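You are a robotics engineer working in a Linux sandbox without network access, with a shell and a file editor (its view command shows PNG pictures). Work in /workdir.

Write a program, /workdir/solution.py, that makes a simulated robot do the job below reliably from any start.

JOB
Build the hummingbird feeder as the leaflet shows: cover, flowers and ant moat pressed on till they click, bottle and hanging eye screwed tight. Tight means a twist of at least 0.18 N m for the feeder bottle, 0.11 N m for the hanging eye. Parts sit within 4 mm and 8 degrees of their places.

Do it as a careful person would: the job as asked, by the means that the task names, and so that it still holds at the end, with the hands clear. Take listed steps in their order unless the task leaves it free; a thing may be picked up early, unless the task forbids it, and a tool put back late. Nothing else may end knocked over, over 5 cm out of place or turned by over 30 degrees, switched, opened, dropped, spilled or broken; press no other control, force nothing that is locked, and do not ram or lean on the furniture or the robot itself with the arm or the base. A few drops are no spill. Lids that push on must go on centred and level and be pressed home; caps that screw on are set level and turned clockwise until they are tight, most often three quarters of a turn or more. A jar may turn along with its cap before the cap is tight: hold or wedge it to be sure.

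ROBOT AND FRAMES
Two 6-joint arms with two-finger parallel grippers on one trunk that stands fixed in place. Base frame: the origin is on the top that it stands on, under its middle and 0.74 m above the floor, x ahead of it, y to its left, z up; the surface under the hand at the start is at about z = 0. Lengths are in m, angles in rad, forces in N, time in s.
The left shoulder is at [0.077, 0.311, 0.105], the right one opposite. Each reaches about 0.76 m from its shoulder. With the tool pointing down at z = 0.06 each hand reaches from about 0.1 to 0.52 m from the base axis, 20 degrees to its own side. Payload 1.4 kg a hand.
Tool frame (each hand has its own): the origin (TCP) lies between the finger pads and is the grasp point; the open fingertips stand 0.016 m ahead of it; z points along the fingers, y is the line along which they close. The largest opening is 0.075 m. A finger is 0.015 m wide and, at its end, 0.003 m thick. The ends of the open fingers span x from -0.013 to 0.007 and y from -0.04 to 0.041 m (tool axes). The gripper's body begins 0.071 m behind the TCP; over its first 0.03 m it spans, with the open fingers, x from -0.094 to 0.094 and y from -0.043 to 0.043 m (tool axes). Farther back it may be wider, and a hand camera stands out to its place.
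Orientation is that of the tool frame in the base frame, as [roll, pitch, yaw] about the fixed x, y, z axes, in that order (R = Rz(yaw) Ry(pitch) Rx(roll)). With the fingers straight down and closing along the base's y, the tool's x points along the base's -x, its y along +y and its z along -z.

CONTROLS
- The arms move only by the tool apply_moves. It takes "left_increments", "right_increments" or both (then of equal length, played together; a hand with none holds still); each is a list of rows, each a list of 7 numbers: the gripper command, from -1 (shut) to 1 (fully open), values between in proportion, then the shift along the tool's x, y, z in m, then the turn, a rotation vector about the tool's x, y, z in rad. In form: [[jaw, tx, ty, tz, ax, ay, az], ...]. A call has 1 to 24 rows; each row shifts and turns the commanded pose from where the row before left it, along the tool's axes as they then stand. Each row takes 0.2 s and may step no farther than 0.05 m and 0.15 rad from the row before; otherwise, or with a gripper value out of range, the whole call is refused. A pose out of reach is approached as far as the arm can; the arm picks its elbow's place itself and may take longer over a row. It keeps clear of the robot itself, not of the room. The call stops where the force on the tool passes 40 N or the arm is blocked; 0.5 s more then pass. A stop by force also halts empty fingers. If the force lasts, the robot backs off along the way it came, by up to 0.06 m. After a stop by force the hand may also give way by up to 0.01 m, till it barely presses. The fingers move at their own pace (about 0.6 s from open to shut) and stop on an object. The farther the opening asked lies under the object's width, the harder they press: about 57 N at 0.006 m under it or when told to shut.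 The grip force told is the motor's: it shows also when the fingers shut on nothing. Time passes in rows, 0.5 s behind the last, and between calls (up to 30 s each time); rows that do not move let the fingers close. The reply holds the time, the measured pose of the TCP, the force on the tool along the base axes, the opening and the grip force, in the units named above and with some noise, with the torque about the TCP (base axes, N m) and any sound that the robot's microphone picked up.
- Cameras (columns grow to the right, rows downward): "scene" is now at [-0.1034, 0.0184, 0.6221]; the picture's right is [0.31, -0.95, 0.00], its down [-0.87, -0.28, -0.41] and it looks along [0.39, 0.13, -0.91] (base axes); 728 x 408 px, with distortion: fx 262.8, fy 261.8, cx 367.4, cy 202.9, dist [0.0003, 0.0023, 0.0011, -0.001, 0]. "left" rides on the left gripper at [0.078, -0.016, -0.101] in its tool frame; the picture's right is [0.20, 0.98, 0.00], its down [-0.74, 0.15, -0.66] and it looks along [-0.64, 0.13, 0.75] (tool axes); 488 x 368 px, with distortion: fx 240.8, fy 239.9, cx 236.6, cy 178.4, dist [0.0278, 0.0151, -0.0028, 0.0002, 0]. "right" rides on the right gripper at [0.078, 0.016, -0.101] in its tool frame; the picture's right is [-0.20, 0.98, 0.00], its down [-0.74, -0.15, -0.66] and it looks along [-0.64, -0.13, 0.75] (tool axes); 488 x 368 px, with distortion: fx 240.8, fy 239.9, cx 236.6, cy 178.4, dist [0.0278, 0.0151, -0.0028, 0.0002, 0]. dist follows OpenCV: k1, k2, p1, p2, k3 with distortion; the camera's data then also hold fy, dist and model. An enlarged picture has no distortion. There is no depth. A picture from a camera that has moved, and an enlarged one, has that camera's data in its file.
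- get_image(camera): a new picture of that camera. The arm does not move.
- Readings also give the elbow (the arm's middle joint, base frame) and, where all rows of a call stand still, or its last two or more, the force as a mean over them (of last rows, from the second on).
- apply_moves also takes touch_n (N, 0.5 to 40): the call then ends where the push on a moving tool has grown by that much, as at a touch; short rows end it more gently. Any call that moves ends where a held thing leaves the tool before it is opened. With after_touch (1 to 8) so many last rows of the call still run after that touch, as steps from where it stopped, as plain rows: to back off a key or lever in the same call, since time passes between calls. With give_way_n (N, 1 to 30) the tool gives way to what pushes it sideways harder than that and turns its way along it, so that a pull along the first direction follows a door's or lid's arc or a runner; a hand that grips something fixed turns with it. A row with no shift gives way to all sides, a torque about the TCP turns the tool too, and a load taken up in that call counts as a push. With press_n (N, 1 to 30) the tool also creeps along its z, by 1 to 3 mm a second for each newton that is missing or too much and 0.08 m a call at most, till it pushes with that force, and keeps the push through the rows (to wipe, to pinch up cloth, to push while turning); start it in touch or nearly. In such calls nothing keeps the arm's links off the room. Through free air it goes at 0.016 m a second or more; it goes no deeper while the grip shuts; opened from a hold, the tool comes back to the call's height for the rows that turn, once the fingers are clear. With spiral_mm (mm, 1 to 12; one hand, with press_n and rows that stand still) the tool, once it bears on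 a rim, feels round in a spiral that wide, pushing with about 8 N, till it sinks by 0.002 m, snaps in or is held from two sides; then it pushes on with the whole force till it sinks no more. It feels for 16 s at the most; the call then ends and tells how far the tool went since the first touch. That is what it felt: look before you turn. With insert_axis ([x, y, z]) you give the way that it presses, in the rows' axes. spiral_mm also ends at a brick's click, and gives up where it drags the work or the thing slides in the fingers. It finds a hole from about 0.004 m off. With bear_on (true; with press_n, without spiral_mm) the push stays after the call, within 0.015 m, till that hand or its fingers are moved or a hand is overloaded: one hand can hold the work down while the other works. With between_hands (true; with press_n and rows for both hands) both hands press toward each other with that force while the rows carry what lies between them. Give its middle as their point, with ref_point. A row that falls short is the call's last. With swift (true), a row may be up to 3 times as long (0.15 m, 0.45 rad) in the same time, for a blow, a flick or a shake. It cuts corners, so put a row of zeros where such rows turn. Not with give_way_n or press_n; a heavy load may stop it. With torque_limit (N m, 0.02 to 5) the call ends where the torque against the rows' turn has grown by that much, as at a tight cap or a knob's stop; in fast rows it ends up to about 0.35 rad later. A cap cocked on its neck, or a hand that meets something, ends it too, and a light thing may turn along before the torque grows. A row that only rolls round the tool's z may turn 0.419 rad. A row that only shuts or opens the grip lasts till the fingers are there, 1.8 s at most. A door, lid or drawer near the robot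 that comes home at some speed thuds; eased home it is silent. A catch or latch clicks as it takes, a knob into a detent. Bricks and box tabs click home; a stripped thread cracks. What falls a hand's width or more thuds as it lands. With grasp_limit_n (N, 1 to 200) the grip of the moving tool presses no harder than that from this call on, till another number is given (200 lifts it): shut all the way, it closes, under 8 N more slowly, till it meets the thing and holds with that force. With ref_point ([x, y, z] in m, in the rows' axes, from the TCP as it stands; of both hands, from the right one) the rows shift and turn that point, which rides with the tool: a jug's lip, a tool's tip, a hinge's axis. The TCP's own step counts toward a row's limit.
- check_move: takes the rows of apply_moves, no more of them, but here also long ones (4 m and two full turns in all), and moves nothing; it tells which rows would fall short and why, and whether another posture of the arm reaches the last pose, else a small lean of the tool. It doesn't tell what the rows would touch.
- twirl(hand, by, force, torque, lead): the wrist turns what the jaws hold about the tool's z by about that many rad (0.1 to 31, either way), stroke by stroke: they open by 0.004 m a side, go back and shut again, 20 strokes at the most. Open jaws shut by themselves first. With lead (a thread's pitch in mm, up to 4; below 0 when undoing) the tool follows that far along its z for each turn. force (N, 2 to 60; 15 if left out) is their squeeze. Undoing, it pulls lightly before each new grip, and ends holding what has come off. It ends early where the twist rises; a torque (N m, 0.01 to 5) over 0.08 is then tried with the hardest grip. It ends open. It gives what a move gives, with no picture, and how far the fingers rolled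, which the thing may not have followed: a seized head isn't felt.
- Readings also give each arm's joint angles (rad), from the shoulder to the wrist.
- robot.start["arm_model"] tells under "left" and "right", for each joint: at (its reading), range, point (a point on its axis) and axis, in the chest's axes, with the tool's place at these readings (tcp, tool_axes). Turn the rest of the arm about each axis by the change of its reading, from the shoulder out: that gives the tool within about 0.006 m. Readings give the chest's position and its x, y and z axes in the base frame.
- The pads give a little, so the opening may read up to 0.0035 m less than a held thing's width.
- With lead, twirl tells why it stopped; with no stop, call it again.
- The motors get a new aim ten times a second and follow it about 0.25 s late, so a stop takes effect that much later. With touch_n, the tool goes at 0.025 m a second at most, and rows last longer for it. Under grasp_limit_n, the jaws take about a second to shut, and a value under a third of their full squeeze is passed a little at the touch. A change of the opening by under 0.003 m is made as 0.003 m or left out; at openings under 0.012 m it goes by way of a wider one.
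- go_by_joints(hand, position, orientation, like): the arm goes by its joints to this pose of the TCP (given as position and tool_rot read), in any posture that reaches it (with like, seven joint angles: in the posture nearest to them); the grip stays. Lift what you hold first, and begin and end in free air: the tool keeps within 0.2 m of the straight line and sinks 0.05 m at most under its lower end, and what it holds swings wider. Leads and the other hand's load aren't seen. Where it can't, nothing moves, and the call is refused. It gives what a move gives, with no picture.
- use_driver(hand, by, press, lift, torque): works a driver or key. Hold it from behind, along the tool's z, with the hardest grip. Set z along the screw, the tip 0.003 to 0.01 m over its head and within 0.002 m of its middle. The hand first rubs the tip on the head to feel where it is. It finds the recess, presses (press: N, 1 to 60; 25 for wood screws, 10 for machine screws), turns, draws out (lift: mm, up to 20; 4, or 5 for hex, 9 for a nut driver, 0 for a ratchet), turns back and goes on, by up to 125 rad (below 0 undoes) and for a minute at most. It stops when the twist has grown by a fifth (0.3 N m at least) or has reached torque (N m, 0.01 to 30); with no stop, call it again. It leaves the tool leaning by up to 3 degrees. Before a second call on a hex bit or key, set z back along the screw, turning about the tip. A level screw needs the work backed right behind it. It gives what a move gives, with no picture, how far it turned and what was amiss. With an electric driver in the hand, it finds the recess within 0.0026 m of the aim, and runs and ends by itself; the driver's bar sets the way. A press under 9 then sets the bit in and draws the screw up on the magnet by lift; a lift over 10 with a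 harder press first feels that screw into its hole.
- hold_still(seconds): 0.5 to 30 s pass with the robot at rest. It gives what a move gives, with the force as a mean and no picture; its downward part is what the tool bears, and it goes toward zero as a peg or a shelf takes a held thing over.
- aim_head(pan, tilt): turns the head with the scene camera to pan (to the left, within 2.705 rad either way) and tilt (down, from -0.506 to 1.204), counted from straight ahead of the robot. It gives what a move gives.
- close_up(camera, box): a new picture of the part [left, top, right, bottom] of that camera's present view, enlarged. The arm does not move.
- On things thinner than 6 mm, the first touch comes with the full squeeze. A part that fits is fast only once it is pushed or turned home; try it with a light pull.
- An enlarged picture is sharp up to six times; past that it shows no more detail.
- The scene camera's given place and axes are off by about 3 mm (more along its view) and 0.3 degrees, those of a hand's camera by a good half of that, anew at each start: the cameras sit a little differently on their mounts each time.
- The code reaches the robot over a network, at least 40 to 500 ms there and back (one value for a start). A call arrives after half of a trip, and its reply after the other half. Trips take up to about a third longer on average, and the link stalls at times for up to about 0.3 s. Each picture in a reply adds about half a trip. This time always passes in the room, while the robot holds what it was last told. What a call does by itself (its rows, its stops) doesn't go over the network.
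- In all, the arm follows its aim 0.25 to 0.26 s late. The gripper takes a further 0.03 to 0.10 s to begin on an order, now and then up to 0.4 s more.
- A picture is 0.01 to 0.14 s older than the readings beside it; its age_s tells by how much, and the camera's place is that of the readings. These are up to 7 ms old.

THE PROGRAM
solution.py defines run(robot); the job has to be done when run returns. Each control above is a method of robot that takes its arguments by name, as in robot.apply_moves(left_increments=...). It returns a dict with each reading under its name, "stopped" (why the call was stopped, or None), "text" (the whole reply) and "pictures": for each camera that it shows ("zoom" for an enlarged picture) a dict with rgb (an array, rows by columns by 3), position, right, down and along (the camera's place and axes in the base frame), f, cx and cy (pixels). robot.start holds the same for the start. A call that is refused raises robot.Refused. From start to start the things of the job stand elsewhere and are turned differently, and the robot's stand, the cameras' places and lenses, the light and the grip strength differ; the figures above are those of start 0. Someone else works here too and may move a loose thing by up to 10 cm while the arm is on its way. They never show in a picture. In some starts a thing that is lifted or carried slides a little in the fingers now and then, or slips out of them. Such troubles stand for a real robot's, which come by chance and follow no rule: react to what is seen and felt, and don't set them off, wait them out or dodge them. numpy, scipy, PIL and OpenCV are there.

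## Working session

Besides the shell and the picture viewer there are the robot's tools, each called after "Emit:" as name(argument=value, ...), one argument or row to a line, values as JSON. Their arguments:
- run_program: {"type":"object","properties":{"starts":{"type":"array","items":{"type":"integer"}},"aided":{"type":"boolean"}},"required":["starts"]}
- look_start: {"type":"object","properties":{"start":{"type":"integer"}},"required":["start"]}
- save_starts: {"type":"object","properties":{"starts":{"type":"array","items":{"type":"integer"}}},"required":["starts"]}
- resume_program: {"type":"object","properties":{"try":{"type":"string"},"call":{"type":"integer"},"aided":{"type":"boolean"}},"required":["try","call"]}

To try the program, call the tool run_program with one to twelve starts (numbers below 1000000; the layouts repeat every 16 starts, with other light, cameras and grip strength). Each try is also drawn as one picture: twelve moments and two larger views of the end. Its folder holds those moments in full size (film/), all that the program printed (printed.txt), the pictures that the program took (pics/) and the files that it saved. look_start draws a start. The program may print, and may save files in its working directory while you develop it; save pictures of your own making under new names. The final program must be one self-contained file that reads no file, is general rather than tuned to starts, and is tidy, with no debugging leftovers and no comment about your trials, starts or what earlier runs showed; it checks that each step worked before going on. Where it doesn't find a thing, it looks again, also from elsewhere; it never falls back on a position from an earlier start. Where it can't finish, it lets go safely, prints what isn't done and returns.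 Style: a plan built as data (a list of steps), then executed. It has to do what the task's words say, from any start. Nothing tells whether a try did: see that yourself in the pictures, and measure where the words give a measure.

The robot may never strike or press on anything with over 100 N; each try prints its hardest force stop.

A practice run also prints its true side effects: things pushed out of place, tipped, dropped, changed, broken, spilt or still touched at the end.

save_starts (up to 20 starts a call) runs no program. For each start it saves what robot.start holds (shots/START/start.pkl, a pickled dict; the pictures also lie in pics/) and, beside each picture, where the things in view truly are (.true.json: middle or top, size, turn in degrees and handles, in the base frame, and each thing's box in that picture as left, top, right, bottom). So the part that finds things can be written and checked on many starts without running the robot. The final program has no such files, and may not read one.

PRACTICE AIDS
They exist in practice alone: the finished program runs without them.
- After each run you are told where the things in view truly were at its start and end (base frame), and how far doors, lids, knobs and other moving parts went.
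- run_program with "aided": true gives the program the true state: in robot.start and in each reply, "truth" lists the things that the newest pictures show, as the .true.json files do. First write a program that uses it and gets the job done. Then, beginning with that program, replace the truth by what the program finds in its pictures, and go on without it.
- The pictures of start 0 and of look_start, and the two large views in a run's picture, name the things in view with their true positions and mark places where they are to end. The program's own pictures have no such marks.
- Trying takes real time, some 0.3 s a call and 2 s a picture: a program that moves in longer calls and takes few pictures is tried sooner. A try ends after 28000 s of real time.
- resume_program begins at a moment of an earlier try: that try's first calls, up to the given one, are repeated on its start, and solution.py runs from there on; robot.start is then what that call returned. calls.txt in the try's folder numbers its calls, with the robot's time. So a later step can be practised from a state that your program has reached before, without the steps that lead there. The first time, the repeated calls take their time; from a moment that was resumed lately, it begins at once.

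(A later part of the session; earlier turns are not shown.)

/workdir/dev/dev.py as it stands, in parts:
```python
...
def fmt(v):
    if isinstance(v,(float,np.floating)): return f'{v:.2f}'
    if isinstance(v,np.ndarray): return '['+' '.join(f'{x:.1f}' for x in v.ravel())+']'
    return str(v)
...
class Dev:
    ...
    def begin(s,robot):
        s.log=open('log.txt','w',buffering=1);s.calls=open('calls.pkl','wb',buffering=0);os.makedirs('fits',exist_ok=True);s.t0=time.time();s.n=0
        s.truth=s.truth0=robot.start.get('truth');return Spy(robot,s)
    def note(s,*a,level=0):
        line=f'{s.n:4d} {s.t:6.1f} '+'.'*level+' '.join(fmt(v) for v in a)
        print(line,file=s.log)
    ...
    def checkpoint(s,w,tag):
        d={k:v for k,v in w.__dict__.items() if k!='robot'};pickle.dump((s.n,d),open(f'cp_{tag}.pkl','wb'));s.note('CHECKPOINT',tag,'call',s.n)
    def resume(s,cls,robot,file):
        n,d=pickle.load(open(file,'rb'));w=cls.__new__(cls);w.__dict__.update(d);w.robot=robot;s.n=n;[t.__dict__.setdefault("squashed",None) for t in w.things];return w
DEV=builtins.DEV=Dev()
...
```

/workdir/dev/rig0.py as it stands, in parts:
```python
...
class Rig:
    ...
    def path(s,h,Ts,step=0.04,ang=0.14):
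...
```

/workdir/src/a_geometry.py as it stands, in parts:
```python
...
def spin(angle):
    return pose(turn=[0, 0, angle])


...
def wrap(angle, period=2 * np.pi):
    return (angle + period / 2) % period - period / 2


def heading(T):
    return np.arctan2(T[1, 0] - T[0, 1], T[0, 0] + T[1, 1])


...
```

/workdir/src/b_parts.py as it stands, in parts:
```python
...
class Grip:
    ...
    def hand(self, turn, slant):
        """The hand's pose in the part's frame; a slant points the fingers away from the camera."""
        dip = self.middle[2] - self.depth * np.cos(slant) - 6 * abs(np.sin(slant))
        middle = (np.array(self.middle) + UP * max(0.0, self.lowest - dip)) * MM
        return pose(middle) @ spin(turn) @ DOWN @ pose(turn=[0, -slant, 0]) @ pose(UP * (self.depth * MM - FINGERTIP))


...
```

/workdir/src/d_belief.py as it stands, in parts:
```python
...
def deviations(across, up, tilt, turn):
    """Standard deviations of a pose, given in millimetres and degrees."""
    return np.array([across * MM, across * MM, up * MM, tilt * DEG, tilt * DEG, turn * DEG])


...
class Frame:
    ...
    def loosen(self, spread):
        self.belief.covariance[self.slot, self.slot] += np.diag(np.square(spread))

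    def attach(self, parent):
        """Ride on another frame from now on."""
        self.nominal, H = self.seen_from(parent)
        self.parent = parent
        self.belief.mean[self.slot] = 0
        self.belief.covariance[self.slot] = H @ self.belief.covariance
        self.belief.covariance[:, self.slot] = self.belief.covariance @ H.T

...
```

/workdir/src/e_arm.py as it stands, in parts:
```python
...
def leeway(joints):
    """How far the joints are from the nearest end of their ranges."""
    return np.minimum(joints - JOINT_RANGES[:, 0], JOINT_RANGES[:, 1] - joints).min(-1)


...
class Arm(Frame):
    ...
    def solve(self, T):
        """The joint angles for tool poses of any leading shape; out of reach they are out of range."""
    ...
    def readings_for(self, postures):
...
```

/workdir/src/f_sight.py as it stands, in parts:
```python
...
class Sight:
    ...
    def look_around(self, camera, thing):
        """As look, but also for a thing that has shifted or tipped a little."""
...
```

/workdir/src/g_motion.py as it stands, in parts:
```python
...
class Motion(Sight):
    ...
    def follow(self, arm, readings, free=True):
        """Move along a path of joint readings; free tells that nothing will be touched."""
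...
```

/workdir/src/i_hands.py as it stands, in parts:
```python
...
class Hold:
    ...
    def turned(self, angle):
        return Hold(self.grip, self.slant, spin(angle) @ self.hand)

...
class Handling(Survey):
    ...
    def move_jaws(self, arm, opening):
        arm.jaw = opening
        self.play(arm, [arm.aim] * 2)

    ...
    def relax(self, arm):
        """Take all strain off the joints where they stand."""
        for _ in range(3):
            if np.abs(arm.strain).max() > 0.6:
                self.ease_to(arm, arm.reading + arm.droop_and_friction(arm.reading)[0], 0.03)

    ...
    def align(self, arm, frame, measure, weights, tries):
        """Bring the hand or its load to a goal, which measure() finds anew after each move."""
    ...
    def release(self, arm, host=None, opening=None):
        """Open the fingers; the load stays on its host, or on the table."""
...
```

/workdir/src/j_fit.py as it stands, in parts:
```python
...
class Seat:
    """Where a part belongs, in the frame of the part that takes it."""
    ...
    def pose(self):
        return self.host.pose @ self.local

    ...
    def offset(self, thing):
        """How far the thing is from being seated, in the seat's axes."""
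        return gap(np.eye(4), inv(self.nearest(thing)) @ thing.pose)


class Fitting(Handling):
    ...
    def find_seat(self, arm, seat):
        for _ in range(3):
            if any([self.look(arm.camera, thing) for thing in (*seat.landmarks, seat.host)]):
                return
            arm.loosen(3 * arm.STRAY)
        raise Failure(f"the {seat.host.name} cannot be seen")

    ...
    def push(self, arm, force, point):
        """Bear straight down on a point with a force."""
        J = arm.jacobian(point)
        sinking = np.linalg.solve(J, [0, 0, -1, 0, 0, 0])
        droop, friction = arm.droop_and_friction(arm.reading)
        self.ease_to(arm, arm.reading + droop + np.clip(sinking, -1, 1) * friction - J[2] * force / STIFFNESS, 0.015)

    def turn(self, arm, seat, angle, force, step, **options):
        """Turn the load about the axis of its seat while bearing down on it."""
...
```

```bash
cd /workdir && grep -v '^ *[0-9]* *[0-9.]* \.' runs/021_start0/log.txt | awk '!/turned/ || NR%6==0' | cut -c1-150 | head -90;  grep -v '^ *[0-9]* *[0-9.]* \.' runs/021_start0/log.txt | tail -12
```

```text
 740  969.6 offset [0.2 -0.2 7.3] [-0.2 -0.2 -0.0]
 740  969.6   align [-0.3 -0.1 -1.6] [-0.1 0.1 0.5] [-0.3 -0.1 -0.8 -0.1 0.1 0.1]
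 744  973.5   offset [0.1 -0.4 7.2] [-0.3 -0.1 0.0]
 744  973.5 CHECKPOINT g0 call 744
 746  976.2 turned -2.12 -53.75 7.00 [0.0 0.0 3.8] [0.0 -0.9 7.5] [2.0 -2.6 21.8 -22.5 -8.4 23.6]
 752  982.4 turned -2.42 -50.26 5.00 [-2.3 -0.4 3.8] [-0.1 -1.1 7.4] [0.4 -2.8 21.2 -21.9 -1.4 26.1]
 758  988.5 turned -2.72 -49.70 11.00 [0.3 -2.4 3.0] [-0.6 -0.7 7.9] [-0.9 -0.8 19.7 -20.5 3.1 25.6]
 764  994.9 turned -3.02 -48.74 9.00 [-0.1 -0.5 0.0] [-0.3 -1.0 8.2] [-2.7 -0.6 20.6 -22.5 10.0 25.0]
 770 1001.1 turned -3.31 -45.87 12.00 [0.5 -0.3 0.2] [0.0 -1.4 8.4] [-5.5 3.6 16.9 -20.5 9.0 25.7]
 776 1007.2 turned -3.60 -50.09 8.00 [-0.8 0.5 0.4] [0.3 -1.1 8.6] [-4.3 7.0 14.1 -15.5 9.3 23.8]
 782 1013.5 turned -3.89 -48.60 8.00 [-1.9 0.9 0.7] [0.4 -1.0 8.3] [-2.9 6.8 13.5 -7.4 13.6 26.5]
 788 1019.7 turned -4.20 -50.13 15.00 [-1.5 1.2 0.0] [0.9 -1.4 7.9] [-6.2 10.5 9.9 3.6 9.9 22.7]
 794 1025.9 turned -4.50 -52.18 7.00 [-1.1 1.2 -0.4] [0.4 -1.4 7.5] [-0.4 8.3 12.0 9.2 17.5 26.2]
 800 1032.3 turned -4.81 -53.53 11.00 [-2.3 1.3 3.5] [1.1 -0.6 7.0] [-4.2 9.4 10.6 10.4 14.9 20.2]
 806 1038.6 turned -5.15 -56.98 9.00 [-4.0 0.9 1.1] [0.8 0.3 7.0] [-3.1 10.4 11.8 7.8 10.3 17.1]
 812 1044.7 turned -5.46 -53.08 10.00 [-1.8 0.5 -0.3] [-0.1 0.8 6.6] [-3.5 14.3 6.6 10.4 2.2 18.5]
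 818 1050.8 turned -5.77 -53.98 13.00 [-2.7 0.7 0.0] [-0.7 0.3 5.7] [-0.2 12.5 8.9 10.5 -3.1 18.2]
 827 1066.5 offset [-0.4 0.1 5.4] [0.0 0.3 0.0]
 827 1066.5   align [0.3 0.7 -0.6] [0.0 0.2 -4.4] [0.2 0.6 -0.3 0.0 0.2 -0.9]
 831 1070.3   offset [-0.5 0.1 5.3] [0.1 0.3 0.0]
 831 1070.3 CHECKPOINT g1 call 831
 836 1076.2 turned -6.18 -46.82 8.00 [1.0 -0.4 3.7] [-0.6 0.5 5.2] [1.6 -4.6 22.0 -21.0 -3.1 27.7]
 842 1082.3 turned -6.44 -46.31 8.00 [0.8 -1.7 6.2] [-0.1 0.5 5.7] [-0.3 -3.4 22.9 -22.1 1.0 28.6]
 848 1088.5 turned -6.74 -46.69 10.00 [0.7 -1.3 3.6] [-0.4 0.7 6.0] [-2.2 -0.6 20.1 -19.8 6.2 26.5]
 854 1094.7 turned -7.04 -48.85 10.00 [0.3 -0.3 2.8] [-0.4 0.5 6.2] [-3.2 0.5 20.0 -21.6 10.2 24.6]
 860 1101.0 turned -7.33 -49.20 8.00 [-0.1 -0.6 1.0] [-0.6 0.5 6.1] [-5.3 4.5 16.1 -19.3 8.1 23.0]
 866 1107.2 turned -7.62 -44.74 12.00 [-1.1 0.7 -0.2] [-1.0 -0.0 6.3] [-5.6 7.5 13.9 -11.2 10.6 27.6]
 872 1113.3 turned -7.91 -49.40 7.00 [-1.6 0.6 1.9] [-0.8 -0.2 6.0] [-6.9 10.1 11.0 -1.7 7.5 22.8]
 878 1119.5 turned -8.20 -50.72 5.00 [-1.3 1.2 1.2] [-0.5 -0.6 5.5] [-2.4 10.6 11.0 5.0 14.7 25.3]
 884 1125.8 turned -8.50 -51.68 9.00 [-3.0 0.8 1.8] [-0.5 -0.7 5.2] [-3.4 11.3 10.1 9.8 13.9 23.3]
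 890 1132.3 turned -8.81 -51.85 10.00 [-3.3 1.9 2.7] [0.0 -0.9 4.7] [-2.9 11.0 10.1 8.5 14.6 22.9]
 896 1138.6 turned -9.11 -50.65 6.00 [-2.3 0.4 0.9] [0.3 -0.7 4.4] [-1.6 10.8 10.1 9.6 10.9 24.0]
 902 1144.7 turned -9.41 -53.42 10.00 [-2.0 0.6 0.9] [1.5 -0.8 4.3] [-1.9 13.7 8.4 9.4 5.2 19.5]
 908 1151.0 turned -9.73 -54.26 9.00 [-3.8 2.2 0.7] [1.3 0.4 3.7] [0.1 9.3 13.3 6.0 -3.3 19.5]
 916 1165.7 offset [0.5 0.2 3.4] [0.2 -0.2 0.0]
 916 1165.7   align [-1.8 1.2 0.1] [0.1 -0.0 -0.6] [-1.5 1.0 0.0 0.1 -0.0 -0.1]
 921 1169.5 offset [0.4 0.2 3.5] [0.2 -0.2 0.0]
 921 1169.5   align [-0.6 0.6 -0.6] [0.1 0.0 -0.6] [-0.5 0.5 -0.3 0.1 0.0 -0.1]
 925 1173.5   offset [0.5 0.1 3.4] [0.1 -0.2 -0.0]
 925 1173.5 CHECKPOINT g2 call 925
 929 1178.3 turned -10.04 -52.29 6.00 [-0.2 -1.7 4.7] [1.5 -0.0 3.6] [2.3 -4.5 23.1 -23.0 -5.7 24.0]
 935 1184.9 turned -10.35 -55.49 9.00 [-0.7 0.1 4.0] [1.0 -0.3 3.6] [2.1 -3.7 22.2 -22.3 1.2 23.9]
 941 1191.0 turned -10.64 -47.13 5.00 [-0.1 -1.1 1.8] [1.1 -0.4 3.9] [-2.3 -2.6 21.7 -21.7 5.7 24.3]
 947 1197.2 turned -10.93 -50.74 9.00 [0.0 0.0 2.1] [1.1 -0.3 4.0] [-5.5 -0.2 20.0 -20.6 6.7 20.0]
 953 1203.4 turned -11.21 -48.24 8.00 [-0.3 0.5 0.7] [1.0 0.3 4.6] [-4.2 3.3 18.8 -22.1 9.3 24.9]
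 959 1209.5 turned -11.49 -44.80 12.00 [-1.0 1.3 1.0] [0.7 0.5 4.7] [-5.8 7.8 13.4 -10.6 9.5 26.9]
 965 1215.6 turned -11.77 -44.93 9.00 [0.2 1.0 0.8] [0.5 1.1 4.5] [-5.9 9.0 12.4 -3.8 10.2 27.4]
 971 1221.8 turned -12.07 -49.51 12.00 [-2.6 0.5 2.3] [-0.3 1.0 4.1] [-4.1 11.7 10.1 5.2 12.0 24.6]
 977 1227.9 turned -12.36 -53.62 12.00 [-4.5 1.3 1.7] [-0.8 1.3 3.9] [-5.7 13.1 8.7 9.1 9.9 19.1]
 983 1234.4 turned -12.67 -54.23 14.00 [-4.4 0.3 1.5] [-1.6 1.3 3.9] [-6.8 14.2 8.3 7.7 9.1 16.3]
 989 1240.7 turned -12.97 -48.18 12.00 [-3.3 0.8 1.7] [-2.0 0.8 3.9] [-3.4 15.6 7.3 8.3 8.5 24.4]
 995 1246.8 turned -13.28 -55.85 13.00 [-4.2 -0.1 1.9] [-2.8 -0.5 3.3] [-0.7 20.8 2.9 10.8 1.0 19.4]
1001 1253.3 turned -13.60 -52.16 9.00 [-2.6 1.2 1.8] [-0.8 -1.2 3.3] [0.3 17.1 7.2 6.3 -7.1 20.6]
 992 1243.8 turned -13.12 -52.11 13.00 [-3.6 0.7 3.0] [-2.1 0.5 3.8] [-2.3 19.0 4.7 10.5 4.1 21.8]
 993 1244.8 turned -13.17 -50.56 10.00 [-4.2 -0.1 1.9] [-3.0 -0.1 3.4] [-5.3 19.8 2.9 10.1 2.4 19.2]
 994 1245.8 turned -13.22 -52.04 10.00 [-4.0 0.0 0.7] [-3.0 -0.3 3.5] [-2.0 19.6 4.8 9.8 1.5 22.2]
 995 1246.8 turned -13.28 -55.85 13.00 [-4.2 -0.1 1.9] [-2.8 -0.5 3.3] [-0.7 20.8 2.9 10.8 1.0 19.4]
 996 1248.0 turned -13.34 -56.37 9.00 [-4.5 0.6 1.9] [-2.5 -0.7 3.2] [-0.0 17.7 6.6 7.6 -0.5 18.9]
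 997 1249.0 turned -13.39 -54.36 6.00 [-4.4 1.6 1.2] [-2.4 -0.9 3.3] [-0.3 14.3 10.0 4.7 -1.9 19.7]
 998 1250.1 turned -13.44 -54.05 9.00 [-4.6 0.0 2.2] [-2.2 -1.1 3.3] [-0.6 15.4 9.4 4.7 -4.9 19.8]
 999 1251.3 turned -13.50 -55.17 8.00 [-3.4 1.1 1.8] [-2.0 -1.1 3.2] [-0.8 19.3 5.1 8.4 -6.3 18.6]
1000 1252.3 turned -13.55 -51.55 9.00 [-2.9 0.5 2.2] [-0.6 -0.6 3.3] [2.5 18.8 6.5 8.4 -7.6 28.5]
1001 1253.3 turned -13.60 -52.16 9.00 [-2.6 1.2 1.8] [-0.8 -1.2 3.3] [0.3 17.1 7.2 6.3 -7.1 20.6]
1002 1254.4 turned -13.65 -50.44 6.00 [-2.9 -0.1 1.7] [-0.6 -1.3 3.1] [-0.1 17.2 6.7 8.1 -10.3 23.3]
1003 1255.4 turned -13.70 -50.48 9.00 [-2.5 1.1 1.0] [-0.7 -1.5 2.8] [-0.3 19.1 4.9 9.7 -10.4 23.3]
```

```bash
cd /workdir && cat > solution.py <<'E'
import sys;sys.path.insert(0,'/workdir/dev')
from dev import *
from j_fit import *
Z=lambda z,x=0:pose([x*MM,0,z*MM])
def run(robot):
    w=DEV.resume(Fitting,DEV.begin(robot),'/workdir/runs/021_start0/cp_g2.pkl')
    arm=w.arms[0];t=arm.load;cover=w.all('cover')[0];seat=Seat(cover,Z(14.7))
    hold=arm.hold;total=-9.85-3.7
    w.turn(arm,seat,-3.7,10,0.13);w.measure(arm,seat)
    for s in range(3):
        w.release(arm,cover,0.075)
        hold=hold.turned(heading(inv(t.pose@hold.hand@DOWN)@arm.hand.pose@DOWN))
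        axis=seat.pose;start=t.pose@hold.hand
        ang=np.arange(0.1,5,0.1);P=arm.solve(np.array([axis@spin(a)@inv(axis)@start for a in ang]))
        ok=np.cumprod((leeway(P+arm.reading-arm.posture)>0.1)|(ang<0.3))>0
        w.follow(arm,arm.readings_for(P[ok]));hold=hold.turned(ang[ok][-1])
        def measure():
            w.find_seat(arm,seat);w.look_around(arm.camera,t);DEV.note('offset',seat.offset(t)[:3]/MM,seat.offset(t)[3:]/DEG);return t.pose@hold.hand
        w.align(arm,arm.hand,measure,np.diag(1/deviations(1.2,2,1.2,5)),3)
        w.move_jaws(arm,0);t.attach(arm.hand);t.loosen(deviations(.7,.5,1.2,1.5));arm.load=t
        w.push(arm,4,t.pose[:3,3]);w.measure(arm,seat);DEV.checkpoint(w,f'g{s}')
        for k in range(100):
            if leeway(arm.reading)<0.15 and k>5:break
            h0=heading(t.pose)
            w.turn(arm,seat,-0.06,10,0.06);d=wrap(heading(t.pose)-h0);total+=d
            DEV.note('turned',total,d*1000,arm.moment[2]*100,arm.force,seat.offset(t)[:3]/MM,(arm.aim-arm.reading)*1000)
            if d>-0.01:
                w.measure(arm,seat);DEV.checkpoint(w,'tight')
                for a in np.arange(0.02,0.5,0.02):
                    h0=heading(t.pose)
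                    w.turn(arm,seat,-a,10,1);d=wrap(heading(t.pose)-h0);total+=d
                    DEV.note('forced',a,total,d*1000,arm.moment[2]*100,arm.force,seat.offset(t)[:3]/MM,(arm.aim-arm.reading)*1000,arm.heard)
                    if 'crack' in arm.heard:break
                w.relax(arm);w.measure(arm,seat);return
E
```

```text
(no output)
```

Emit:
resume_program(
  try="021_start0",
  call=925,
)

```text
start 0: the program ran to its end; ended at 1551 s after 348 calls; force stops 0; side effects: bf bottle is still touched; picture: runs/022_start0/film.png
truly, at the start (base frame, m): float valve middle [0.293, 0.004, 0.009], turned -90.0 degrees; perch middle [0.4, -0.011, 0.005], turned 173.0 degrees; perch middle [0.342, -0.076, 0.005], turned 175.0 degrees; perch middle [0.416, -0.151, 0.005], turned -162.0 degrees; perch middle [0.321, -0.217, 0.005], turned 159.0 degrees; sealing ring middle [0.371, 0.363, 0.023], turned -96.0 degrees; feeder cover middle [0.187, -0.142, 0.014], turned -113.0 degrees; flower port middle [0.312, 0.512, 0.016], turned -96.0 degrees; flower port middle [0.306, 0.457, 0.016], turned -96.0 degrees; flower port middle [0.3, 0.403, 0.016], turned -96.0 degrees; flower port middle [0.294, 0.348, 0.016], turned -96.0 degrees; feeder bottle middle [0.384, 0.477, 0.059], turned -96.0 degrees; ant moat middle [0.287, -0.311, 0.017], turned -99.0 degrees; hanging eye middle [0.378, 0.422, 0.026], turned -96.0 degrees; parts board middle [0.349, 0.433, 0.011], turned -96.0 degrees; feeder dish middle [0.288, 0.15, 0.02], turned -90.0 degrees
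truly, at the end (base frame, m): perch middle [0.367, 0.15, 0.023], turned 0.0 degrees; perch middle [0.209, 0.15, 0.026], turned -180.0 degrees; perch middle [0.289, 0.071, 0.026], turned -90.0 degrees; perch middle [0.288, 0.229, 0.024], turned 90.0 degrees; feeder cover middle [0.289, 0.151, 0.044], turned 68.0 degrees; flower port middle [0.25, 0.134, 0.043], turned -82.0 degrees; flower port middle [0.327, 0.167, 0.04], turned -22.0 degrees; flower port middle [0.305, 0.112, 0.042], turned 98.0 degrees; flower port middle [0.272, 0.189, 0.042], turned 38.0 degrees; feeder bottle middle [0.29, 0.151, 0.098], turned -147.0 degrees; ant moat middle [0.287, -0.311, 0.017], turned -99.0 degrees; hanging eye middle [0.378, 0.422, 0.026], turned -96.0 degrees; feeder dish middle [0.288, 0.15, 0.022], turned -90.0 degrees; leaflet middle [0.565, 0.195, 0.133], turned -89.0 degrees; parts board middle [0.349, 0.433, 0.011], turned -96.0 degrees
```

```bash
cd /workdir && grep -v '^ *[0-9]* *[0-9.]* \.' runs/022_start0/log.txt | awk '!/turned/ || NR%6==0 || $5>-42' | cut -c1-150 | head -90
```

```text
 929 1181.7   offset [0.5 0.1 1.6] [0.2 -0.3 -0.0]
 936 1195.8 offset [-0.3 -0.3 1.7] [-0.2 0.1 -0.0]
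 936 1195.8   align [0.7 0.4 0.9] [-0.0 -0.4 0.5] [0.6 0.4 0.5 -0.0 -0.3 0.1]
 940 1199.8   offset [-0.3 -0.3 1.8] [-0.1 0.2 0.0]
 940 1199.8 CHECKPOINT g0 call 940
 941 1201.3 turned -13.60 -50.28 6.00 [1.5 -1.5 10.0] [-0.8 -0.7 1.4] [-0.3 13.7 38.7 -22.7 -15.2 21.3]
 947 1207.5 turned -13.91 -50.58 8.00 [-1.6 0.6 10.4] [-0.9 -0.9 1.3] [0.2 11.8 42.8 -25.0 -10.2 21.9]
 953 1213.6 turned -14.21 -47.98 7.00 [-1.5 -0.6 9.4] [-1.3 -1.0 1.4] [-4.0 14.2 40.8 -22.7 -4.6 20.2]
 959 1219.7 turned -14.52 -51.74 9.00 [0.1 0.1 6.9] [-0.3 -0.3 1.4] [-3.1 15.6 40.1 -24.7 0.2 20.4]
 965 1225.8 turned -14.82 -48.64 7.00 [-0.8 0.4 6.0] [0.6 0.8 0.9] [-4.6 17.7 38.3 -24.4 3.0 22.8]
 971 1232.1 turned -15.11 -48.93 7.00 [-0.3 -1.2 5.2] [0.8 1.4 0.6] [-2.9 20.5 36.1 -19.3 9.0 25.0]
 977 1238.4 turned -15.40 -48.77 11.00 [-0.4 -1.4 9.4] [1.2 1.0 0.5] [-4.1 20.6 35.7 -12.6 11.2 24.3]
 983 1244.5 turned -15.69 -49.32 13.00 [-2.5 -0.3 9.3] [1.6 1.0 0.2] [-5.1 20.7 35.3 -5.7 12.8 22.6]
 989 1250.8 turned -15.98 -48.19 7.00 [-1.4 -1.2 10.4] [1.2 1.3 0.2] [-5.0 15.8 39.9 -2.3 18.8 22.9]
 995 1256.9 turned -16.26 -45.71 12.00 [-2.2 -0.1 10.0] [1.3 1.3 -0.3] [-3.1 17.0 37.6 5.0 23.2 27.6]
1001 1263.0 turned -16.54 -52.20 13.00 [-2.2 -0.3 9.3] [1.9 1.3 0.0] [-2.8 17.7 37.4 4.6 22.1 21.6]
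1007 1269.2 turned -16.84 -52.46 11.00 [-2.9 0.0 9.8] [1.1 1.0 -0.1] [0.4 19.3 36.5 5.5 19.3 24.8]
1013 1275.4 turned -17.14 -50.63 12.00 [-1.3 0.0 5.7] [1.3 1.0 -0.2] [-1.6 19.3 36.6 4.8 11.8 21.6]
1019 1281.6 turned -17.46 -50.87 9.00 [-1.6 1.1 6.0] [0.6 1.0 -0.3] [2.7 22.0 35.1 6.8 5.8 26.1]
1026 1295.2 offset [-0.1 0.3 -0.3] [0.2 0.1 0.0]
1026 1295.2   align [-0.2 -0.7 -0.3] [2.2 0.6 -2.0] [-0.1 -0.6 -0.2 1.8 0.5 -0.4]
1031 1299.3 offset [-0.1 0.4 -0.2] [0.2 0.1 -0.0]
1031 1299.3   align [0.1 0.6 0.7] [0.3 -0.1 0.7] [0.1 0.5 0.3 0.3 -0.1 0.1]
1035 1303.0   offset [-0.0 0.4 -0.3] [0.3 0.0 -0.0]
1035 1303.0 CHECKPOINT g1 call 1035
1040 1308.9 turned -17.76 -52.14 13.00 [0.4 -1.0 9.6] [-0.0 1.1 -0.6] [-0.2 14.4 39.4 -21.4 -9.3 21.6]
1046 1315.1 turned -18.07 -50.70 10.00 [-0.6 -0.6 6.8] [-0.2 1.1 -0.9] [-2.8 15.4 38.8 -19.9 -3.5 20.2]
1052 1321.2 turned -18.39 -50.98 10.00 [0.4 -0.5 9.9] [-0.2 0.2 -1.0] [-3.8 17.2 37.4 -19.0 1.7 20.3]
1058 1327.3 turned -18.69 -47.44 8.00 [-0.3 -1.1 7.9] [-0.0 -0.7 -1.1] [-4.7 19.9 35.5 -19.4 3.3 23.4]
1064 1333.4 turned -18.98 -49.37 9.00 [-0.5 -1.9 8.9] [-0.4 -0.3 -1.3] [-8.7 22.1 32.8 -10.6 3.5 17.9]
1070 1339.8 turned -19.27 -48.81 13.00 [-2.1 -0.4 6.9] [0.2 -0.8 -1.5] [-5.6 21.7 32.6 -5.1 10.9 22.4]
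1076 1345.9 turned -19.57 -47.71 7.00 [-2.0 -0.3 6.7] [0.1 -0.3 -1.5] [-5.8 21.1 33.7 2.2 14.0 23.3]
1082 1352.0 turned -19.85 -48.99 9.00 [-2.5 -1.1 8.5] [-1.1 -0.8 -1.7] [-6.0 24.2 30.3 11.3 14.0 22.4]
1088 1358.1 turned -20.15 -46.41 10.00 [-2.2 -1.5 11.1] [-0.9 -0.7 -1.8] [-5.9 26.4 28.5 14.9 17.2 24.4]
1094 1364.4 turned -20.44 -53.06 10.00 [-3.9 -1.4 11.5] [-0.6 -0.9 -2.0] [-4.5 28.0 27.3 14.0 15.7 18.7]
1100 1370.7 turned -20.74 -47.01 10.00 [-4.1 -0.5 7.2] [0.1 0.0 -2.8] [-4.2 29.6 25.8 15.4 9.4 21.7]
1102 1372.9 turned -20.84 -41.64 35.00 [-2.9 -0.4 8.4] [0.5 0.4 -2.9] [-2.2 30.4 25.5 15.2 8.1 31.1]
1103 1373.9 turned -20.85 -13.33 50.00 [-1.5 -2.0 9.0] [0.5 0.8 -2.8] [-1.6 30.8 26.2 21.0 6.9 60.3]
1104 1374.9 turned -20.87 -17.47 42.00 [-1.6 -1.2 8.1] [0.5 1.5 -2.8] [-0.6 31.5 25.1 21.6 6.6 57.4]
1105 1375.9 turned -20.88 -14.19 42.00 [-0.9 -0.9 10.1] [0.5 1.5 -2.9] [-1.7 28.7 27.5 20.3 6.7 57.6]
1106 1376.9 turned -20.90 -14.71 47.00 [-2.4 -1.9 11.0] [0.6 1.2 -2.9] [-1.7 32.0 24.6 21.4 8.0 58.1]
1107 1377.9 turned -20.91 -13.27 48.00 [-0.9 -1.5 10.6] [0.8 1.1 -2.8] [-2.8 29.9 27.2 19.4 4.5 57.3]
1108 1379.0 turned -20.92 -14.96 47.00 [-1.0 -0.8 10.8] [1.0 1.3 -2.8] [-1.5 31.4 25.5 20.9 5.4 58.9]
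1109 1380.1 turned -20.94 -12.78 46.00 [-0.7 -1.8 10.1] [0.9 1.2 -2.8] [-2.5 31.4 25.3 21.9 3.2 58.1]
1110 1381.1 turned -20.95 -17.23 50.00 [-1.4 -1.1 8.3] [1.0 1.5 -2.8] [-1.2 30.1 26.9 19.7 4.3 56.6]
1111 1382.1 turned -20.97 -12.25 53.00 [-1.4 -1.3 8.4] [0.9 0.9 -2.8] [-2.4 29.4 27.1 20.2 4.0 58.5]
1112 1383.1 turned -20.99 -19.74 48.00 [-1.6 -2.2 7.8] [0.8 1.0 -2.8] [-2.3 31.3 25.7 19.6 1.5 52.0]
1113 1384.2 turned -21.00 -17.35 47.00 [-1.2 -1.3 9.0] [0.7 1.4 -3.0] [-1.4 32.3 24.4 21.0 0.8 56.0]
1114 1385.2 turned -21.02 -17.52 50.00 [-0.6 -1.9 10.3] [0.7 1.9 -2.8] [0.6 31.7 25.8 20.2 2.6 58.6]
1115 1386.2 turned -21.03 -12.25 51.00 [-1.4 -1.2 10.2] [0.8 1.5 -2.9] [-1.8 29.8 26.8 19.6 1.1 57.8]
1116 1387.2 turned -21.05 -16.11 45.00 [-0.5 -1.5 9.4] [1.0 1.5 -2.9] [-1.9 30.3 26.9 18.4 -0.4 55.7]
1117 1388.3 turned -21.07 -18.06 51.00 [-0.2 -1.3 9.9] [0.9 1.8 -2.9] [-0.2 32.7 24.5 20.5 0.5 56.9]
1118 1389.4 turned -21.08 -15.00 46.00 [-1.5 -1.4 8.7] [1.1 1.5 -2.9] [-1.6 29.9 27.2 18.3 -1.2 55.7]
1119 1390.4 turned -21.10 -16.50 50.00 [-1.2 -2.6 11.4] [1.1 1.5 -2.9] [-1.8 32.2 25.1 19.7 -2.8 55.0]
1120 1391.4 turned -21.12 -16.83 51.00 [-1.7 -1.8 10.2] [0.9 1.9 -2.9] [-0.4 32.4 24.9 20.6 -2.6 57.3]
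1121 1392.4 turned -21.13 -15.81 48.00 [-1.6 -1.0 9.1] [1.0 2.0 -2.9] [-0.8 30.6 26.8 18.3 -3.3 56.2]
1122 1393.4 turned -21.15 -16.17 49.00 [-0.4 -2.3 9.7] [1.0 1.9 -2.9] [-0.3 32.9 24.5 20.6 -2.6 57.3]
1123 1394.5 turned -21.16 -13.82 49.00 [-0.9 -3.4 9.4] [1.3 1.6 -2.6] [-1.6 32.1 26.5 18.0 -4.6 56.5]
1124 1395.5 turned -21.18 -18.01 48.00 [-1.3 -1.1 9.5] [1.5 2.0 -2.7] [-0.2 28.1 28.7 16.1 -5.0 55.5]
1125 1396.5 turned -21.19 -15.95 50.00 [-2.6 -2.9 8.4] [1.3 1.9 -2.8] [-1.1 31.7 25.8 18.9 -7.1 55.2]
1126 1397.5 turned -21.21 -20.00 51.00 [-1.8 -0.9 9.0] [1.2 2.1 -2.7] [0.2 32.1 25.5 18.1 -5.8 54.1]
1127 1398.5 turned -21.23 -15.43 50.00 [-1.0 -1.7 8.6] [1.0 1.9 -2.7] [-0.2 32.2 25.7 19.3 -6.4 57.0]
1128 1399.6 turned -21.25 -19.33 42.00 [-1.3 -1.0 9.9] [0.9 2.3 -2.7] [1.3 30.8 26.3 18.0 -6.3 55.9]
1129 1400.8 turned -21.26 -13.77 44.00 [-0.6 -1.3 10.3] [1.0 2.0 -2.7] [-0.6 29.8 27.6 16.9 -8.2 57.0]
1130 1401.8 turned -21.28 -15.80 48.00 [-0.5 -2.4 8.2] [1.0 1.9 -2.7] [-0.8 31.2 26.2 17.6 -8.7 56.1]
1131 1402.8 turned -21.29 -15.63 48.00 [-2.6 -1.9 9.6] [1.1 2.1 -2.8] [0.8 30.8 26.3 17.1 -8.0 59.2]
1132 1403.8 turned -21.31 -14.89 45.00 [-1.8 -0.9 9.8] [1.3 1.8 -2.8] [-0.9 29.9 27.5 15.8 -10.2 55.6]
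1138 1416.7 offset [0.4 -0.1 -1.7] [-0.2 -0.3 0.0]
1138 1416.7   align [-1.8 -0.2 3.8] [-0.8 0.3 -1.6] [-1.5 -0.2 1.9 -0.6 0.2 -0.3]
1141 1418.8 offset [0.4 -0.2 -1.7] [-0.2 -0.3 0.0]
1141 1418.8   align [-0.1 -0.4 0.1] [0.1 0.2 0.2] [-0.1 -0.3 0.1 0.1 0.1 0.0]
1145 1422.4   offset [0.4 -0.4 -1.9] [-0.2 -0.1 -0.0]
1145 1422.4 CHECKPOINT g2 call 1145
1146 1424.0 turned -21.33 -15.76 53.00 [1.2 -3.0 12.2] [0.6 -0.3 -2.2] [0.2 13.3 35.0 -24.3 -18.5 56.8]
1147 1425.0 turned -21.35 -21.95 42.00 [0.6 -0.6 11.1] [0.4 0.2 -2.3] [1.4 14.8 35.0 -22.7 -19.2 52.7]
1148 1426.1 turned -21.36 -15.66 46.00 [0.2 -2.1 11.5] [0.8 -0.5 -2.4] [-1.6 12.7 36.7 -23.9 -18.6 53.1]
1149 1427.1 turned -21.38 -20.00 44.00 [0.1 -1.1 11.2] [0.6 -0.1 -2.4] [-0.1 13.5 36.5 -24.6 -19.2 53.6]
1150 1428.1 turned -21.40 -17.75 49.00 [-1.0 -2.0 11.7] [0.6 -0.2 -2.4] [0.6 14.7 35.5 -23.8 -16.0 56.1]
1151 1429.1 turned -21.42 -19.60 44.00 [-1.4 -1.3 9.2] [0.8 -0.3 -2.4] [-0.8 12.3 37.7 -25.1 -17.8 51.2]
1152 1430.2 turned -21.44 -18.65 43.00 [-0.5 -2.0 10.1] [0.6 -0.1 -2.4] [-0.2 15.2 34.8 -23.1 -17.2 54.4]
1153 1431.3 turned -21.46 -20.08 46.00 [-0.8 -1.3 11.0] [0.8 -0.5 -2.4] [-1.5 15.4 34.7 -22.1 -16.4 50.1]
1154 1432.3 turned -21.48 -19.06 46.00 [-0.6 -1.0 9.9] [0.6 -0.2 -2.4] [-1.2 14.1 36.2 -24.0 -17.6 52.9]
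1155 1433.3 turned -21.50 -18.58 48.00 [-0.1 -1.5 10.6] [0.5 -0.1 -2.5] [0.5 15.9 34.7 -23.3 -13.9 56.3]
1156 1434.3 turned -21.51 -17.27 49.00 [-0.6 -0.2 11.9] [0.6 -0.2 -2.4] [-0.3 13.7 36.8 -24.5 -13.9 54.8]
1157 1435.4 turned -21.53 -19.80 48.00 [-0.4 -0.3 11.4] [0.4 0.1 -2.5] [0.5 15.5 35.0 -22.7 -13.4 54.4]
1158 1436.5 turned -21.55 -15.86 47.00 [0.7 -0.3 11.2] [0.5 0.2 -2.4] [-0.6 12.8 38.1 -25.8 -13.5 55.9]
1159 1437.5 turned -21.57 -17.98 45.00 [0.1 0.1 11.9] [0.7 -0.2 -2.5] [-1.0 15.2 35.0 -22.3 -11.3 54.0]
1160 1438.5 turned -21.58 -16.56 47.00 [-0.7 -0.8 10.7] [0.7 -0.2 -2.5] [-1.3 13.9 36.7 -24.4 -12.8 55.1]
1161 1439.5 turned -21.60 -20.35 43.00 [-0.5 -1.5 9.7] [0.8 -0.2 -2.5] [-0.8 13.9 36.9 -24.3 -10.6 52.6]
1162 1440.5 turned -21.62 -16.94 48.00 [-1.2 -0.8 11.4] [0.7 -0.2 -2.4] [-1.1 15.9 35.1 -23.1 -11.8 55.2]
```

```bash
cd /workdir && ls runs/022_start0 runs/022_start0/film | head -40; grep 'look left cover' runs/021_start0/log.txt runs/022_start0/log.txt | cut -c1-170; grep -v '^ *[0-9]* *[0-9.]* \.' runs/022_start0/log.txt | tail -30 | cut -c1-150
```

```text
runs/022_start0:
calls.pkl
calls.txt
cp_g0.pkl
cp_g1.pkl
cp_g2.pkl
cp_tight.pkl
film
film.png
fits
log.txt
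pics
printed.txt
solution.py

runs/022_start0/film:
00_956s.png
01_1007s.png
02_1062s.png
03_1118s.png
04_1180s.png
05_1242s.png
06_1242s.png
07_1309s.png
08_1378s.png
09_1451s.png
10_1527s.png
11_1551s.png
runs/021_start0/log.txt: 739  969.6 .look left cover sup 0.86 398 sur 2 d [0.8 0.5 0.4] [0.0 0.1 0.1] at [-0.2 -0.1 22.0] 0.12
runs/021_start0/log.txt: 744  973.5 .look left cover sup 0.83 430 sur 11 d [-0.9 -0.3 -0.1] [0.0 -0.1 -0.2] at [-0.2 -0.1 22.0] 0.11
runs/021_start0/log.txt: 826 1066.5 .look left cover sup 0.85 409 sur 1 d [0.3 0.6 0.3] [-0.1 0.0 0.0] at [-0.2 -0.1 22.0] 0.12
runs/021_start0/log.txt: 831 1070.3 .look left cover sup 0.82 435 sur 2 d [-0.3 -0.2 -0.2] [0.0 -0.1 -0.1] at [-0.2 -0.1 22.0] 0.12
runs/021_start0/log.txt: 915 1165.7 .look left cover sup 0.79 425 sur 1 d [0.0 0.3 0.4] [0.0 0.0 0.0] at [-0.2 -0.1 22.0] 0.12
runs/021_start0/log.txt: 920 1169.5 .look left cover sup 0.80 416 sur 3 d [-0.0 0.4 0.4] [-0.1 0.0 0.0] at [-0.2 -0.1 22.1] 0.12
runs/021_start0/log.txt: 925 1173.5 .look left cover sup 0.82 417 sur 2 d [-0.0 -0.3 -0.3] [0.1 -0.0 -0.1] at [-0.2 -0.1 22.0] 0.12
runs/022_start0/log.txt: 929 1181.7 .look left cover sup 0.87 410 sur 3 d [-0.9 -0.1 0.5] [-0.2 -0.1 -0.1] at [-0.2 -0.1 22.1] 0.13
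runs/022_start0/log.txt: 935 1195.8 .look left cover sup 0.81 408 sur 1 d [0.4 0.2 0.5] [-0.0 0.0 0.1] at [-0.2 -0.1 22.1] 0.13
runs/022_start0/log.txt: 940 1199.8 .look left cover sup 0.80 405 sur 5 d [-0.5 0.2 0.1] [0.0 -0.1 -0.1] at [-0.2 -0.1 22.1] 0.13
runs/022_start0/log.txt:1025 1295.2 .look left cover sup 0.84 383 sur 0 d [-0.1 -0.2 -0.4] [0.0 -0.0 -0.0] at [-0.2 -0.1 22.1] 0.13
runs/022_start0/log.txt:1030 1299.3 .look left cover sup 0.86 397 sur 2 d [-0.2 0.2 0.3] [-0.1 0.0 0.0] at [-0.2 -0.0 22.1] 0.12
runs/022_start0/log.txt:1035 1303.0 .look left cover sup 0.85 402 sur 1 d [0.1 -0.3 -0.1] [0.0 -0.0 -0.0] at [-0.2 -0.1 22.0] 0.12
runs/022_start0/log.txt:1137 1416.7 .look left cover sup 0.85 370 sur 1 d [0.7 0.3 0.2] [-0.1 0.0 0.1] at [-0.2 -0.0 22.1] 0.12
runs/022_start0/log.txt:1140 1418.8 .look left cover sup 0.81 390 sur 10 d [-0.8 -0.3 -0.2] [0.0 -0.1 -0.1] at [-0.2 -0.1 22.0] 0.12
runs/022_start0/log.txt:1145 1422.4 .look left cover sup 0.84 371 sur 4 d [-0.2 0.3 0.4] [0.1 -0.1 -0.1] at [-0.2 -0.1 22.1] 0.12
runs/022_start0/log.txt:1245 1524.9 .look left cover sup 0.84 362 sur 3 d [-0.4 -0.9 0.0] [0.2 -0.1 -0.1] at [-0.2 -0.1 22.0] 0.13
runs/022_start0/log.txt:1273 1550.6 .look left cover sup 0.79 387 sur 46 d [1.0 0.8 -1.5] [-1.0 -0.7 -0.7] at [0.7 0.3 23.2] 1.62
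1241 1522.8 turned -22.83 -10.98 47.00 [-2.3 -0.8 9.8] [-2.0 1.0 -3.1] [-6.5 23.4 27.8 -10.0 10.3 59.1]
1242 1523.8 turned -22.84 -11.89 39.00 [-0.9 0.0 9.2] [-2.2 1.0 -3.0] [-6.9 23.5 29.6 -11.7 10.3 57.8]
1243 1524.9 turned -22.85 -9.82 46.00 [-1.7 -2.0 8.4] [-2.1 0.9 -3.0] [-8.0 23.3 29.4 -11.0 10.8 58.7]
1245 1524.9   offset [0.3 -0.2 -1.9] [-0.1 -0.1 0.0]
1245 1524.9 CHECKPOINT tight call 1245
1246 1526.4 forced 0.02 -22.86 -9.19 21.00 [-2.9 0.4 8.6] [0.3 -0.1 -2.1] [-6.7 23.1 28.7 -9.4 3.9 21.5] 
1247 1527.2 forced 0.04 -22.86 -2.00 31.00 [-2.2 -0.2 9.1] [0.2 -0.1 -2.1] [-6.5 24.1 28.9 -11.1 9.0 48.3] 
1248 1528.1 forced 0.06 -22.87 -9.05 53.00 [-1.1 -1.0 10.2] [0.1 -0.3 -2.0] [-8.5 25.1 27.8 -10.0 9.4 59.2] 
1249 1528.9 forced 0.08 -22.89 -16.98 51.00 [-1.2 -2.1 9.7] [0.0 -0.3 -2.0] [-8.5 25.0 27.7 -10.1 13.1 71.1] 
1250 1529.7 forced 0.10 -22.91 -23.76 69.00 [-1.5 -2.8 9.9] [0.1 -0.1 -2.0] [-9.2 25.0 27.7 -10.2 16.3 83.4] 
1251 1530.5 forced 0.12 -22.94 -30.08 75.00 [-2.6 -1.4 10.9] [-0.1 -0.3 -2.2] [-10.6 26.0 26.1 -7.8 17.0 95.9] 
1252 1531.4 forced 0.14 -22.98 -36.96 90.00 [-3.1 -2.9 10.0] [-0.2 -0.3 -2.1] [-11.4 26.3 26.6 -7.4 20.3 108.1] 
1253 1532.3 forced 0.16 -23.03 -47.00 94.00 [-2.3 -2.6 10.0] [-0.1 -0.5 -2.2] [-12.4 27.9 24.2 -3.0 22.3 117.0] 
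1254 1533.1 forced 0.18 -23.08 -48.63 116.00 [-2.6 -3.2 8.6] [-0.2 -0.5 -2.0] [-12.3 25.8 27.1 -4.3 27.6 135.1] 
1255 1533.9 forced 0.20 -23.13 -56.98 122.00 [-3.3 -1.0 9.1] [-0.3 -0.8 -2.3] [-14.7 26.1 24.8 0.6 27.6 144.9] 
1256 1534.7 forced 0.22 -23.19 -59.69 140.00 [-2.4 -2.9 11.9] [-0.4 -0.7 -2.0] [-15.5 29.3 23.8 2.6 32.9 161.2] 
1257 1535.5 forced 0.24 -23.26 -64.04 158.00 [-2.7 -3.6 7.8] [-0.5 -0.9 -2.0] [-17.8 27.1 24.4 6.9 33.4 175.0] 
1258 1536.4 forced 0.26 -23.32 -67.90 166.00 [-3.5 -3.4 8.9] [-0.5 -1.0 -2.2] [-18.9 28.0 22.2 12.8 36.7 190.3] 
1259 1537.2 forced 0.28 -23.40 -71.94 180.00 [-3.6 -3.4 8.2] [-0.5 -1.1 -2.2] [-21.0 29.6 21.3 17.4 38.4 204.8] 
1260 1538.1 forced 0.30 -23.48 -85.83 185.00 [-4.4 -3.7 9.8] [-0.5 -1.2 -2.1] [-21.6 30.6 20.1 23.1 38.5 211.0] 
1261 1538.9 forced 0.32 -23.56 -80.03 217.00 [-4.2 -3.1 7.7] [-0.4 -1.3 -2.3] [-23.4 27.2 22.0 28.0 41.6 235.6] 
1262 1539.8 forced 0.34 -23.65 -88.92 211.00 [-4.3 -2.8 8.8] [-0.8 -1.2 -2.1] [-23.3 24.9 25.4 26.4 43.5 247.7] 
1263 1540.6 forced 0.36 -23.76 -107.12 214.00 [-2.8 -2.9 9.0] [-1.1 -0.9 -2.2] [-24.8 31.6 17.4 34.8 42.1 249.4] 
1264 1541.4 forced 0.38 -23.87 -107.58 243.00 [-3.9 -3.2 8.4] [-1.8 -0.4 -2.2] [-25.6 26.8 22.4 35.5 41.8 268.6] 
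1265 1542.2 forced 0.40 -23.96 -95.92 280.00 [-4.9 -2.9 7.9] [-2.3 -0.4 -2.0] [-28.9 27.7 22.0 43.1 35.1 298.4] 
1266 1543.0 forced 0.42 -24.09 -127.39 273.00 [-6.1 -3.3 8.3] [-3.0 0.3 -2.1] [-29.0 28.5 20.4 46.1 29.0 287.2] 
1267 1544.1 forced 0.44 -24.21 -122.57 305.00 [-5.8 -3.3 6.8] [-3.3 0.3 -2.0] [-28.0 27.7 22.3 52.1 20.2 313.9] 
1268 1545.1 forced 0.46 -24.36 -144.36 300.00 [-4.9 -4.1 7.5] [-3.4 0.7 -1.4] [-29.2 27.2 25.3 52.0 9.0 311.1] 
1269 1546.1 forced 0.48 -24.56 -200.20 243.00 [-5.3 -1.3 5.5] [-4.9 2.3 -1.3] [-26.7 27.1 23.8 46.4 3.0 276.7] 
1273 1550.6   offset [0.2 -0.1 -1.2] [-0.1 -0.2 -0.0]
```

```bash
cd /workdir && cat > tmp/a.py <<'E'
import sys;sys.path.insert(0,'/workdir/dev')
from dev import *
from j_fit import *
w=DEV.resume(Fitting,None,'/workdir/runs/022_start0/cp_g1.pkl')
ang=np.arange(-np.pi,np.pi,0.05)
for name,z in (('bottle',0.046),('moat',0.041+0.097),('moat',0.041+0.097+.025),('eye',0.041+0.097+0.0235),('eye',0.041+0.097+0.0235+0.025)):
  print(name,z)
  for d in ((0.288,0.15),(0.238,0.15),(0.38,0.185)):
    for arm in w.arms:
        out=[]
        for s in np.arange(0,1.25,0.1):
            H=np.array([pose([*d,z])@KINDS[name].grips[0].hand(a,s) for a in ang]);P=arm.solve(H)
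            out.append((leeway(P)>0.12).sum()*0.05)
        print(d,arm.name,fmt(np.array(out)))
E
python3 tmp/a.py
```

```text
bottle 0.046
(0.288, 0.15) left [4.2 4.0 4.0 3.8 3.5 3.3 3.2 3.0 2.9 2.8 2.3 1.8 1.0]
(0.288, 0.15) right [0.0 0.0 0.0 0.0 1.1 1.9 2.1 2.4 2.5 2.5 2.6 2.6 2.4]
(0.238, 0.15) left [4.2 4.1 4.0 3.8 3.5 3.2 3.1 2.9 2.2 1.8 1.4 1.2 0.3]
(0.238, 0.15) right [0.0 0.0 0.0 0.7 2.0 2.2 2.4 2.5 2.6 2.6 2.6 2.6 2.3]
(0.38, 0.185) left [4.2 4.0 3.9 3.6 3.4 3.2 3.1 3.0 3.0 2.9 2.8 2.7 2.1]
(0.38, 0.185) right [0.0 0.0 0.0 0.0 0.0 0.0 0.0 0.9 1.5 1.7 1.9 2.1 2.2]
moat 0.138
(0.288, 0.15) left [0.0 0.9 2.2 2.5 2.6 2.6 2.6 2.5 2.5 2.4 2.0 1.5 0.8]
(0.288, 0.15) right [0.0 0.0 0.0 0.0 0.0 0.7 1.6 1.9 2.1 2.2 2.4 2.4 2.3]
(0.238, 0.15) left [0.0 1.0 2.1 2.4 2.4 2.4 2.4 2.4 2.0 1.4 1.1 0.9 0.3]
(0.238, 0.15) right [0.0 0.0 0.0 0.0 0.0 1.5 1.9 2.1 2.2 2.4 2.4 2.5 2.3]
(0.38, 0.185) left [0.0 0.0 1.8 2.2 2.5 2.6 2.6 2.6 2.6 2.6 2.5 2.5 2.1]
(0.38, 0.185) right [0.0 0.0 0.0 0.0 0.0 0.0 0.0 0.0 0.9 1.4 1.7 1.9 2.1]
moat 0.163
(0.288, 0.15) left [0.0 0.0 0.6 1.7 2.1 2.1 2.2 2.2 2.2 2.2 2.0 1.4 0.8]
(0.288, 0.15) right [0.0 0.0 0.0 0.0 0.0 0.0 1.1 1.6 1.9 2.1 2.2 2.3 2.3]
(0.238, 0.15) left [0.0 0.0 0.0 1.6 1.9 2.0 2.1 2.1 2.1 1.4 1.0 0.8 0.4]
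(0.238, 0.15) right [0.0 0.0 0.0 0.0 0.0 0.8 1.6 1.9 2.1 2.2 2.3 2.4 2.3]
(0.38, 0.185) left [0.0 0.0 0.0 1.6 2.0 2.1 2.3 2.4 2.4 2.4 2.4 2.4 2.1]
(0.38, 0.185) right [0.0 0.0 0.0 0.0 0.0 0.0 0.0 0.0 0.3 1.2 1.5 1.8 2.0]
eye 0.1615
(0.288, 0.15) left [0.0 0.0 0.0 1.6 2.0 2.1 2.2 2.2 2.2 2.2 2.2 1.5 0.9]
(0.288, 0.15) right [0.0 0.0 0.0 0.0 0.0 0.0 0.9 1.5 1.9 2.1 2.1 2.3 2.4]
(0.238, 0.15) left [0.0 0.0 0.0 1.5 1.8 2.0 2.1 2.1 2.1 1.4 1.0 0.8 0.4]
(0.238, 0.15) right [0.0 0.0 0.0 0.0 0.0 0.4 1.5 1.9 2.1 2.2 2.3 2.4 2.3]
(0.38, 0.185) left [0.0 0.0 0.0 1.4 2.0 2.1 2.2 2.4 2.4 2.4 2.4 2.4 2.1]
(0.38, 0.185) right [0.0 0.0 0.0 0.0 0.0 0.0 0.0 0.0 0.0 1.1 1.5 1.7 1.9]
eye 0.1865
(0.288, 0.15) left [0.0 0.0 0.0 0.0 1.4 1.7 1.9 2.0 2.1 2.1 2.1 1.5 1.0]
(0.288, 0.15) right [0.0 0.0 0.0 0.0 0.0 0.0 0.0 1.1 1.6 1.9 2.1 2.1 2.2]
(0.238, 0.15) left [0.0 0.0 0.0 0.0 1.2 1.6 1.7 1.8 1.9 1.5 1.0 0.8 0.4]
(0.238, 0.15) right [0.0 0.0 0.0 0.0 0.0 0.0 0.9 1.5 1.8 2.1 2.2 2.2 2.3]
(0.38, 0.185) left [0.0 0.0 0.0 0.0 1.3 1.8 2.0 2.1 2.1 2.2 2.2 2.2 2.1]
(0.38, 0.185) right [0.0 0.0 0.0 0.0 0.0 0.0 0.0 0.0 0.0 0.6 1.2 1.6 1.8]
```

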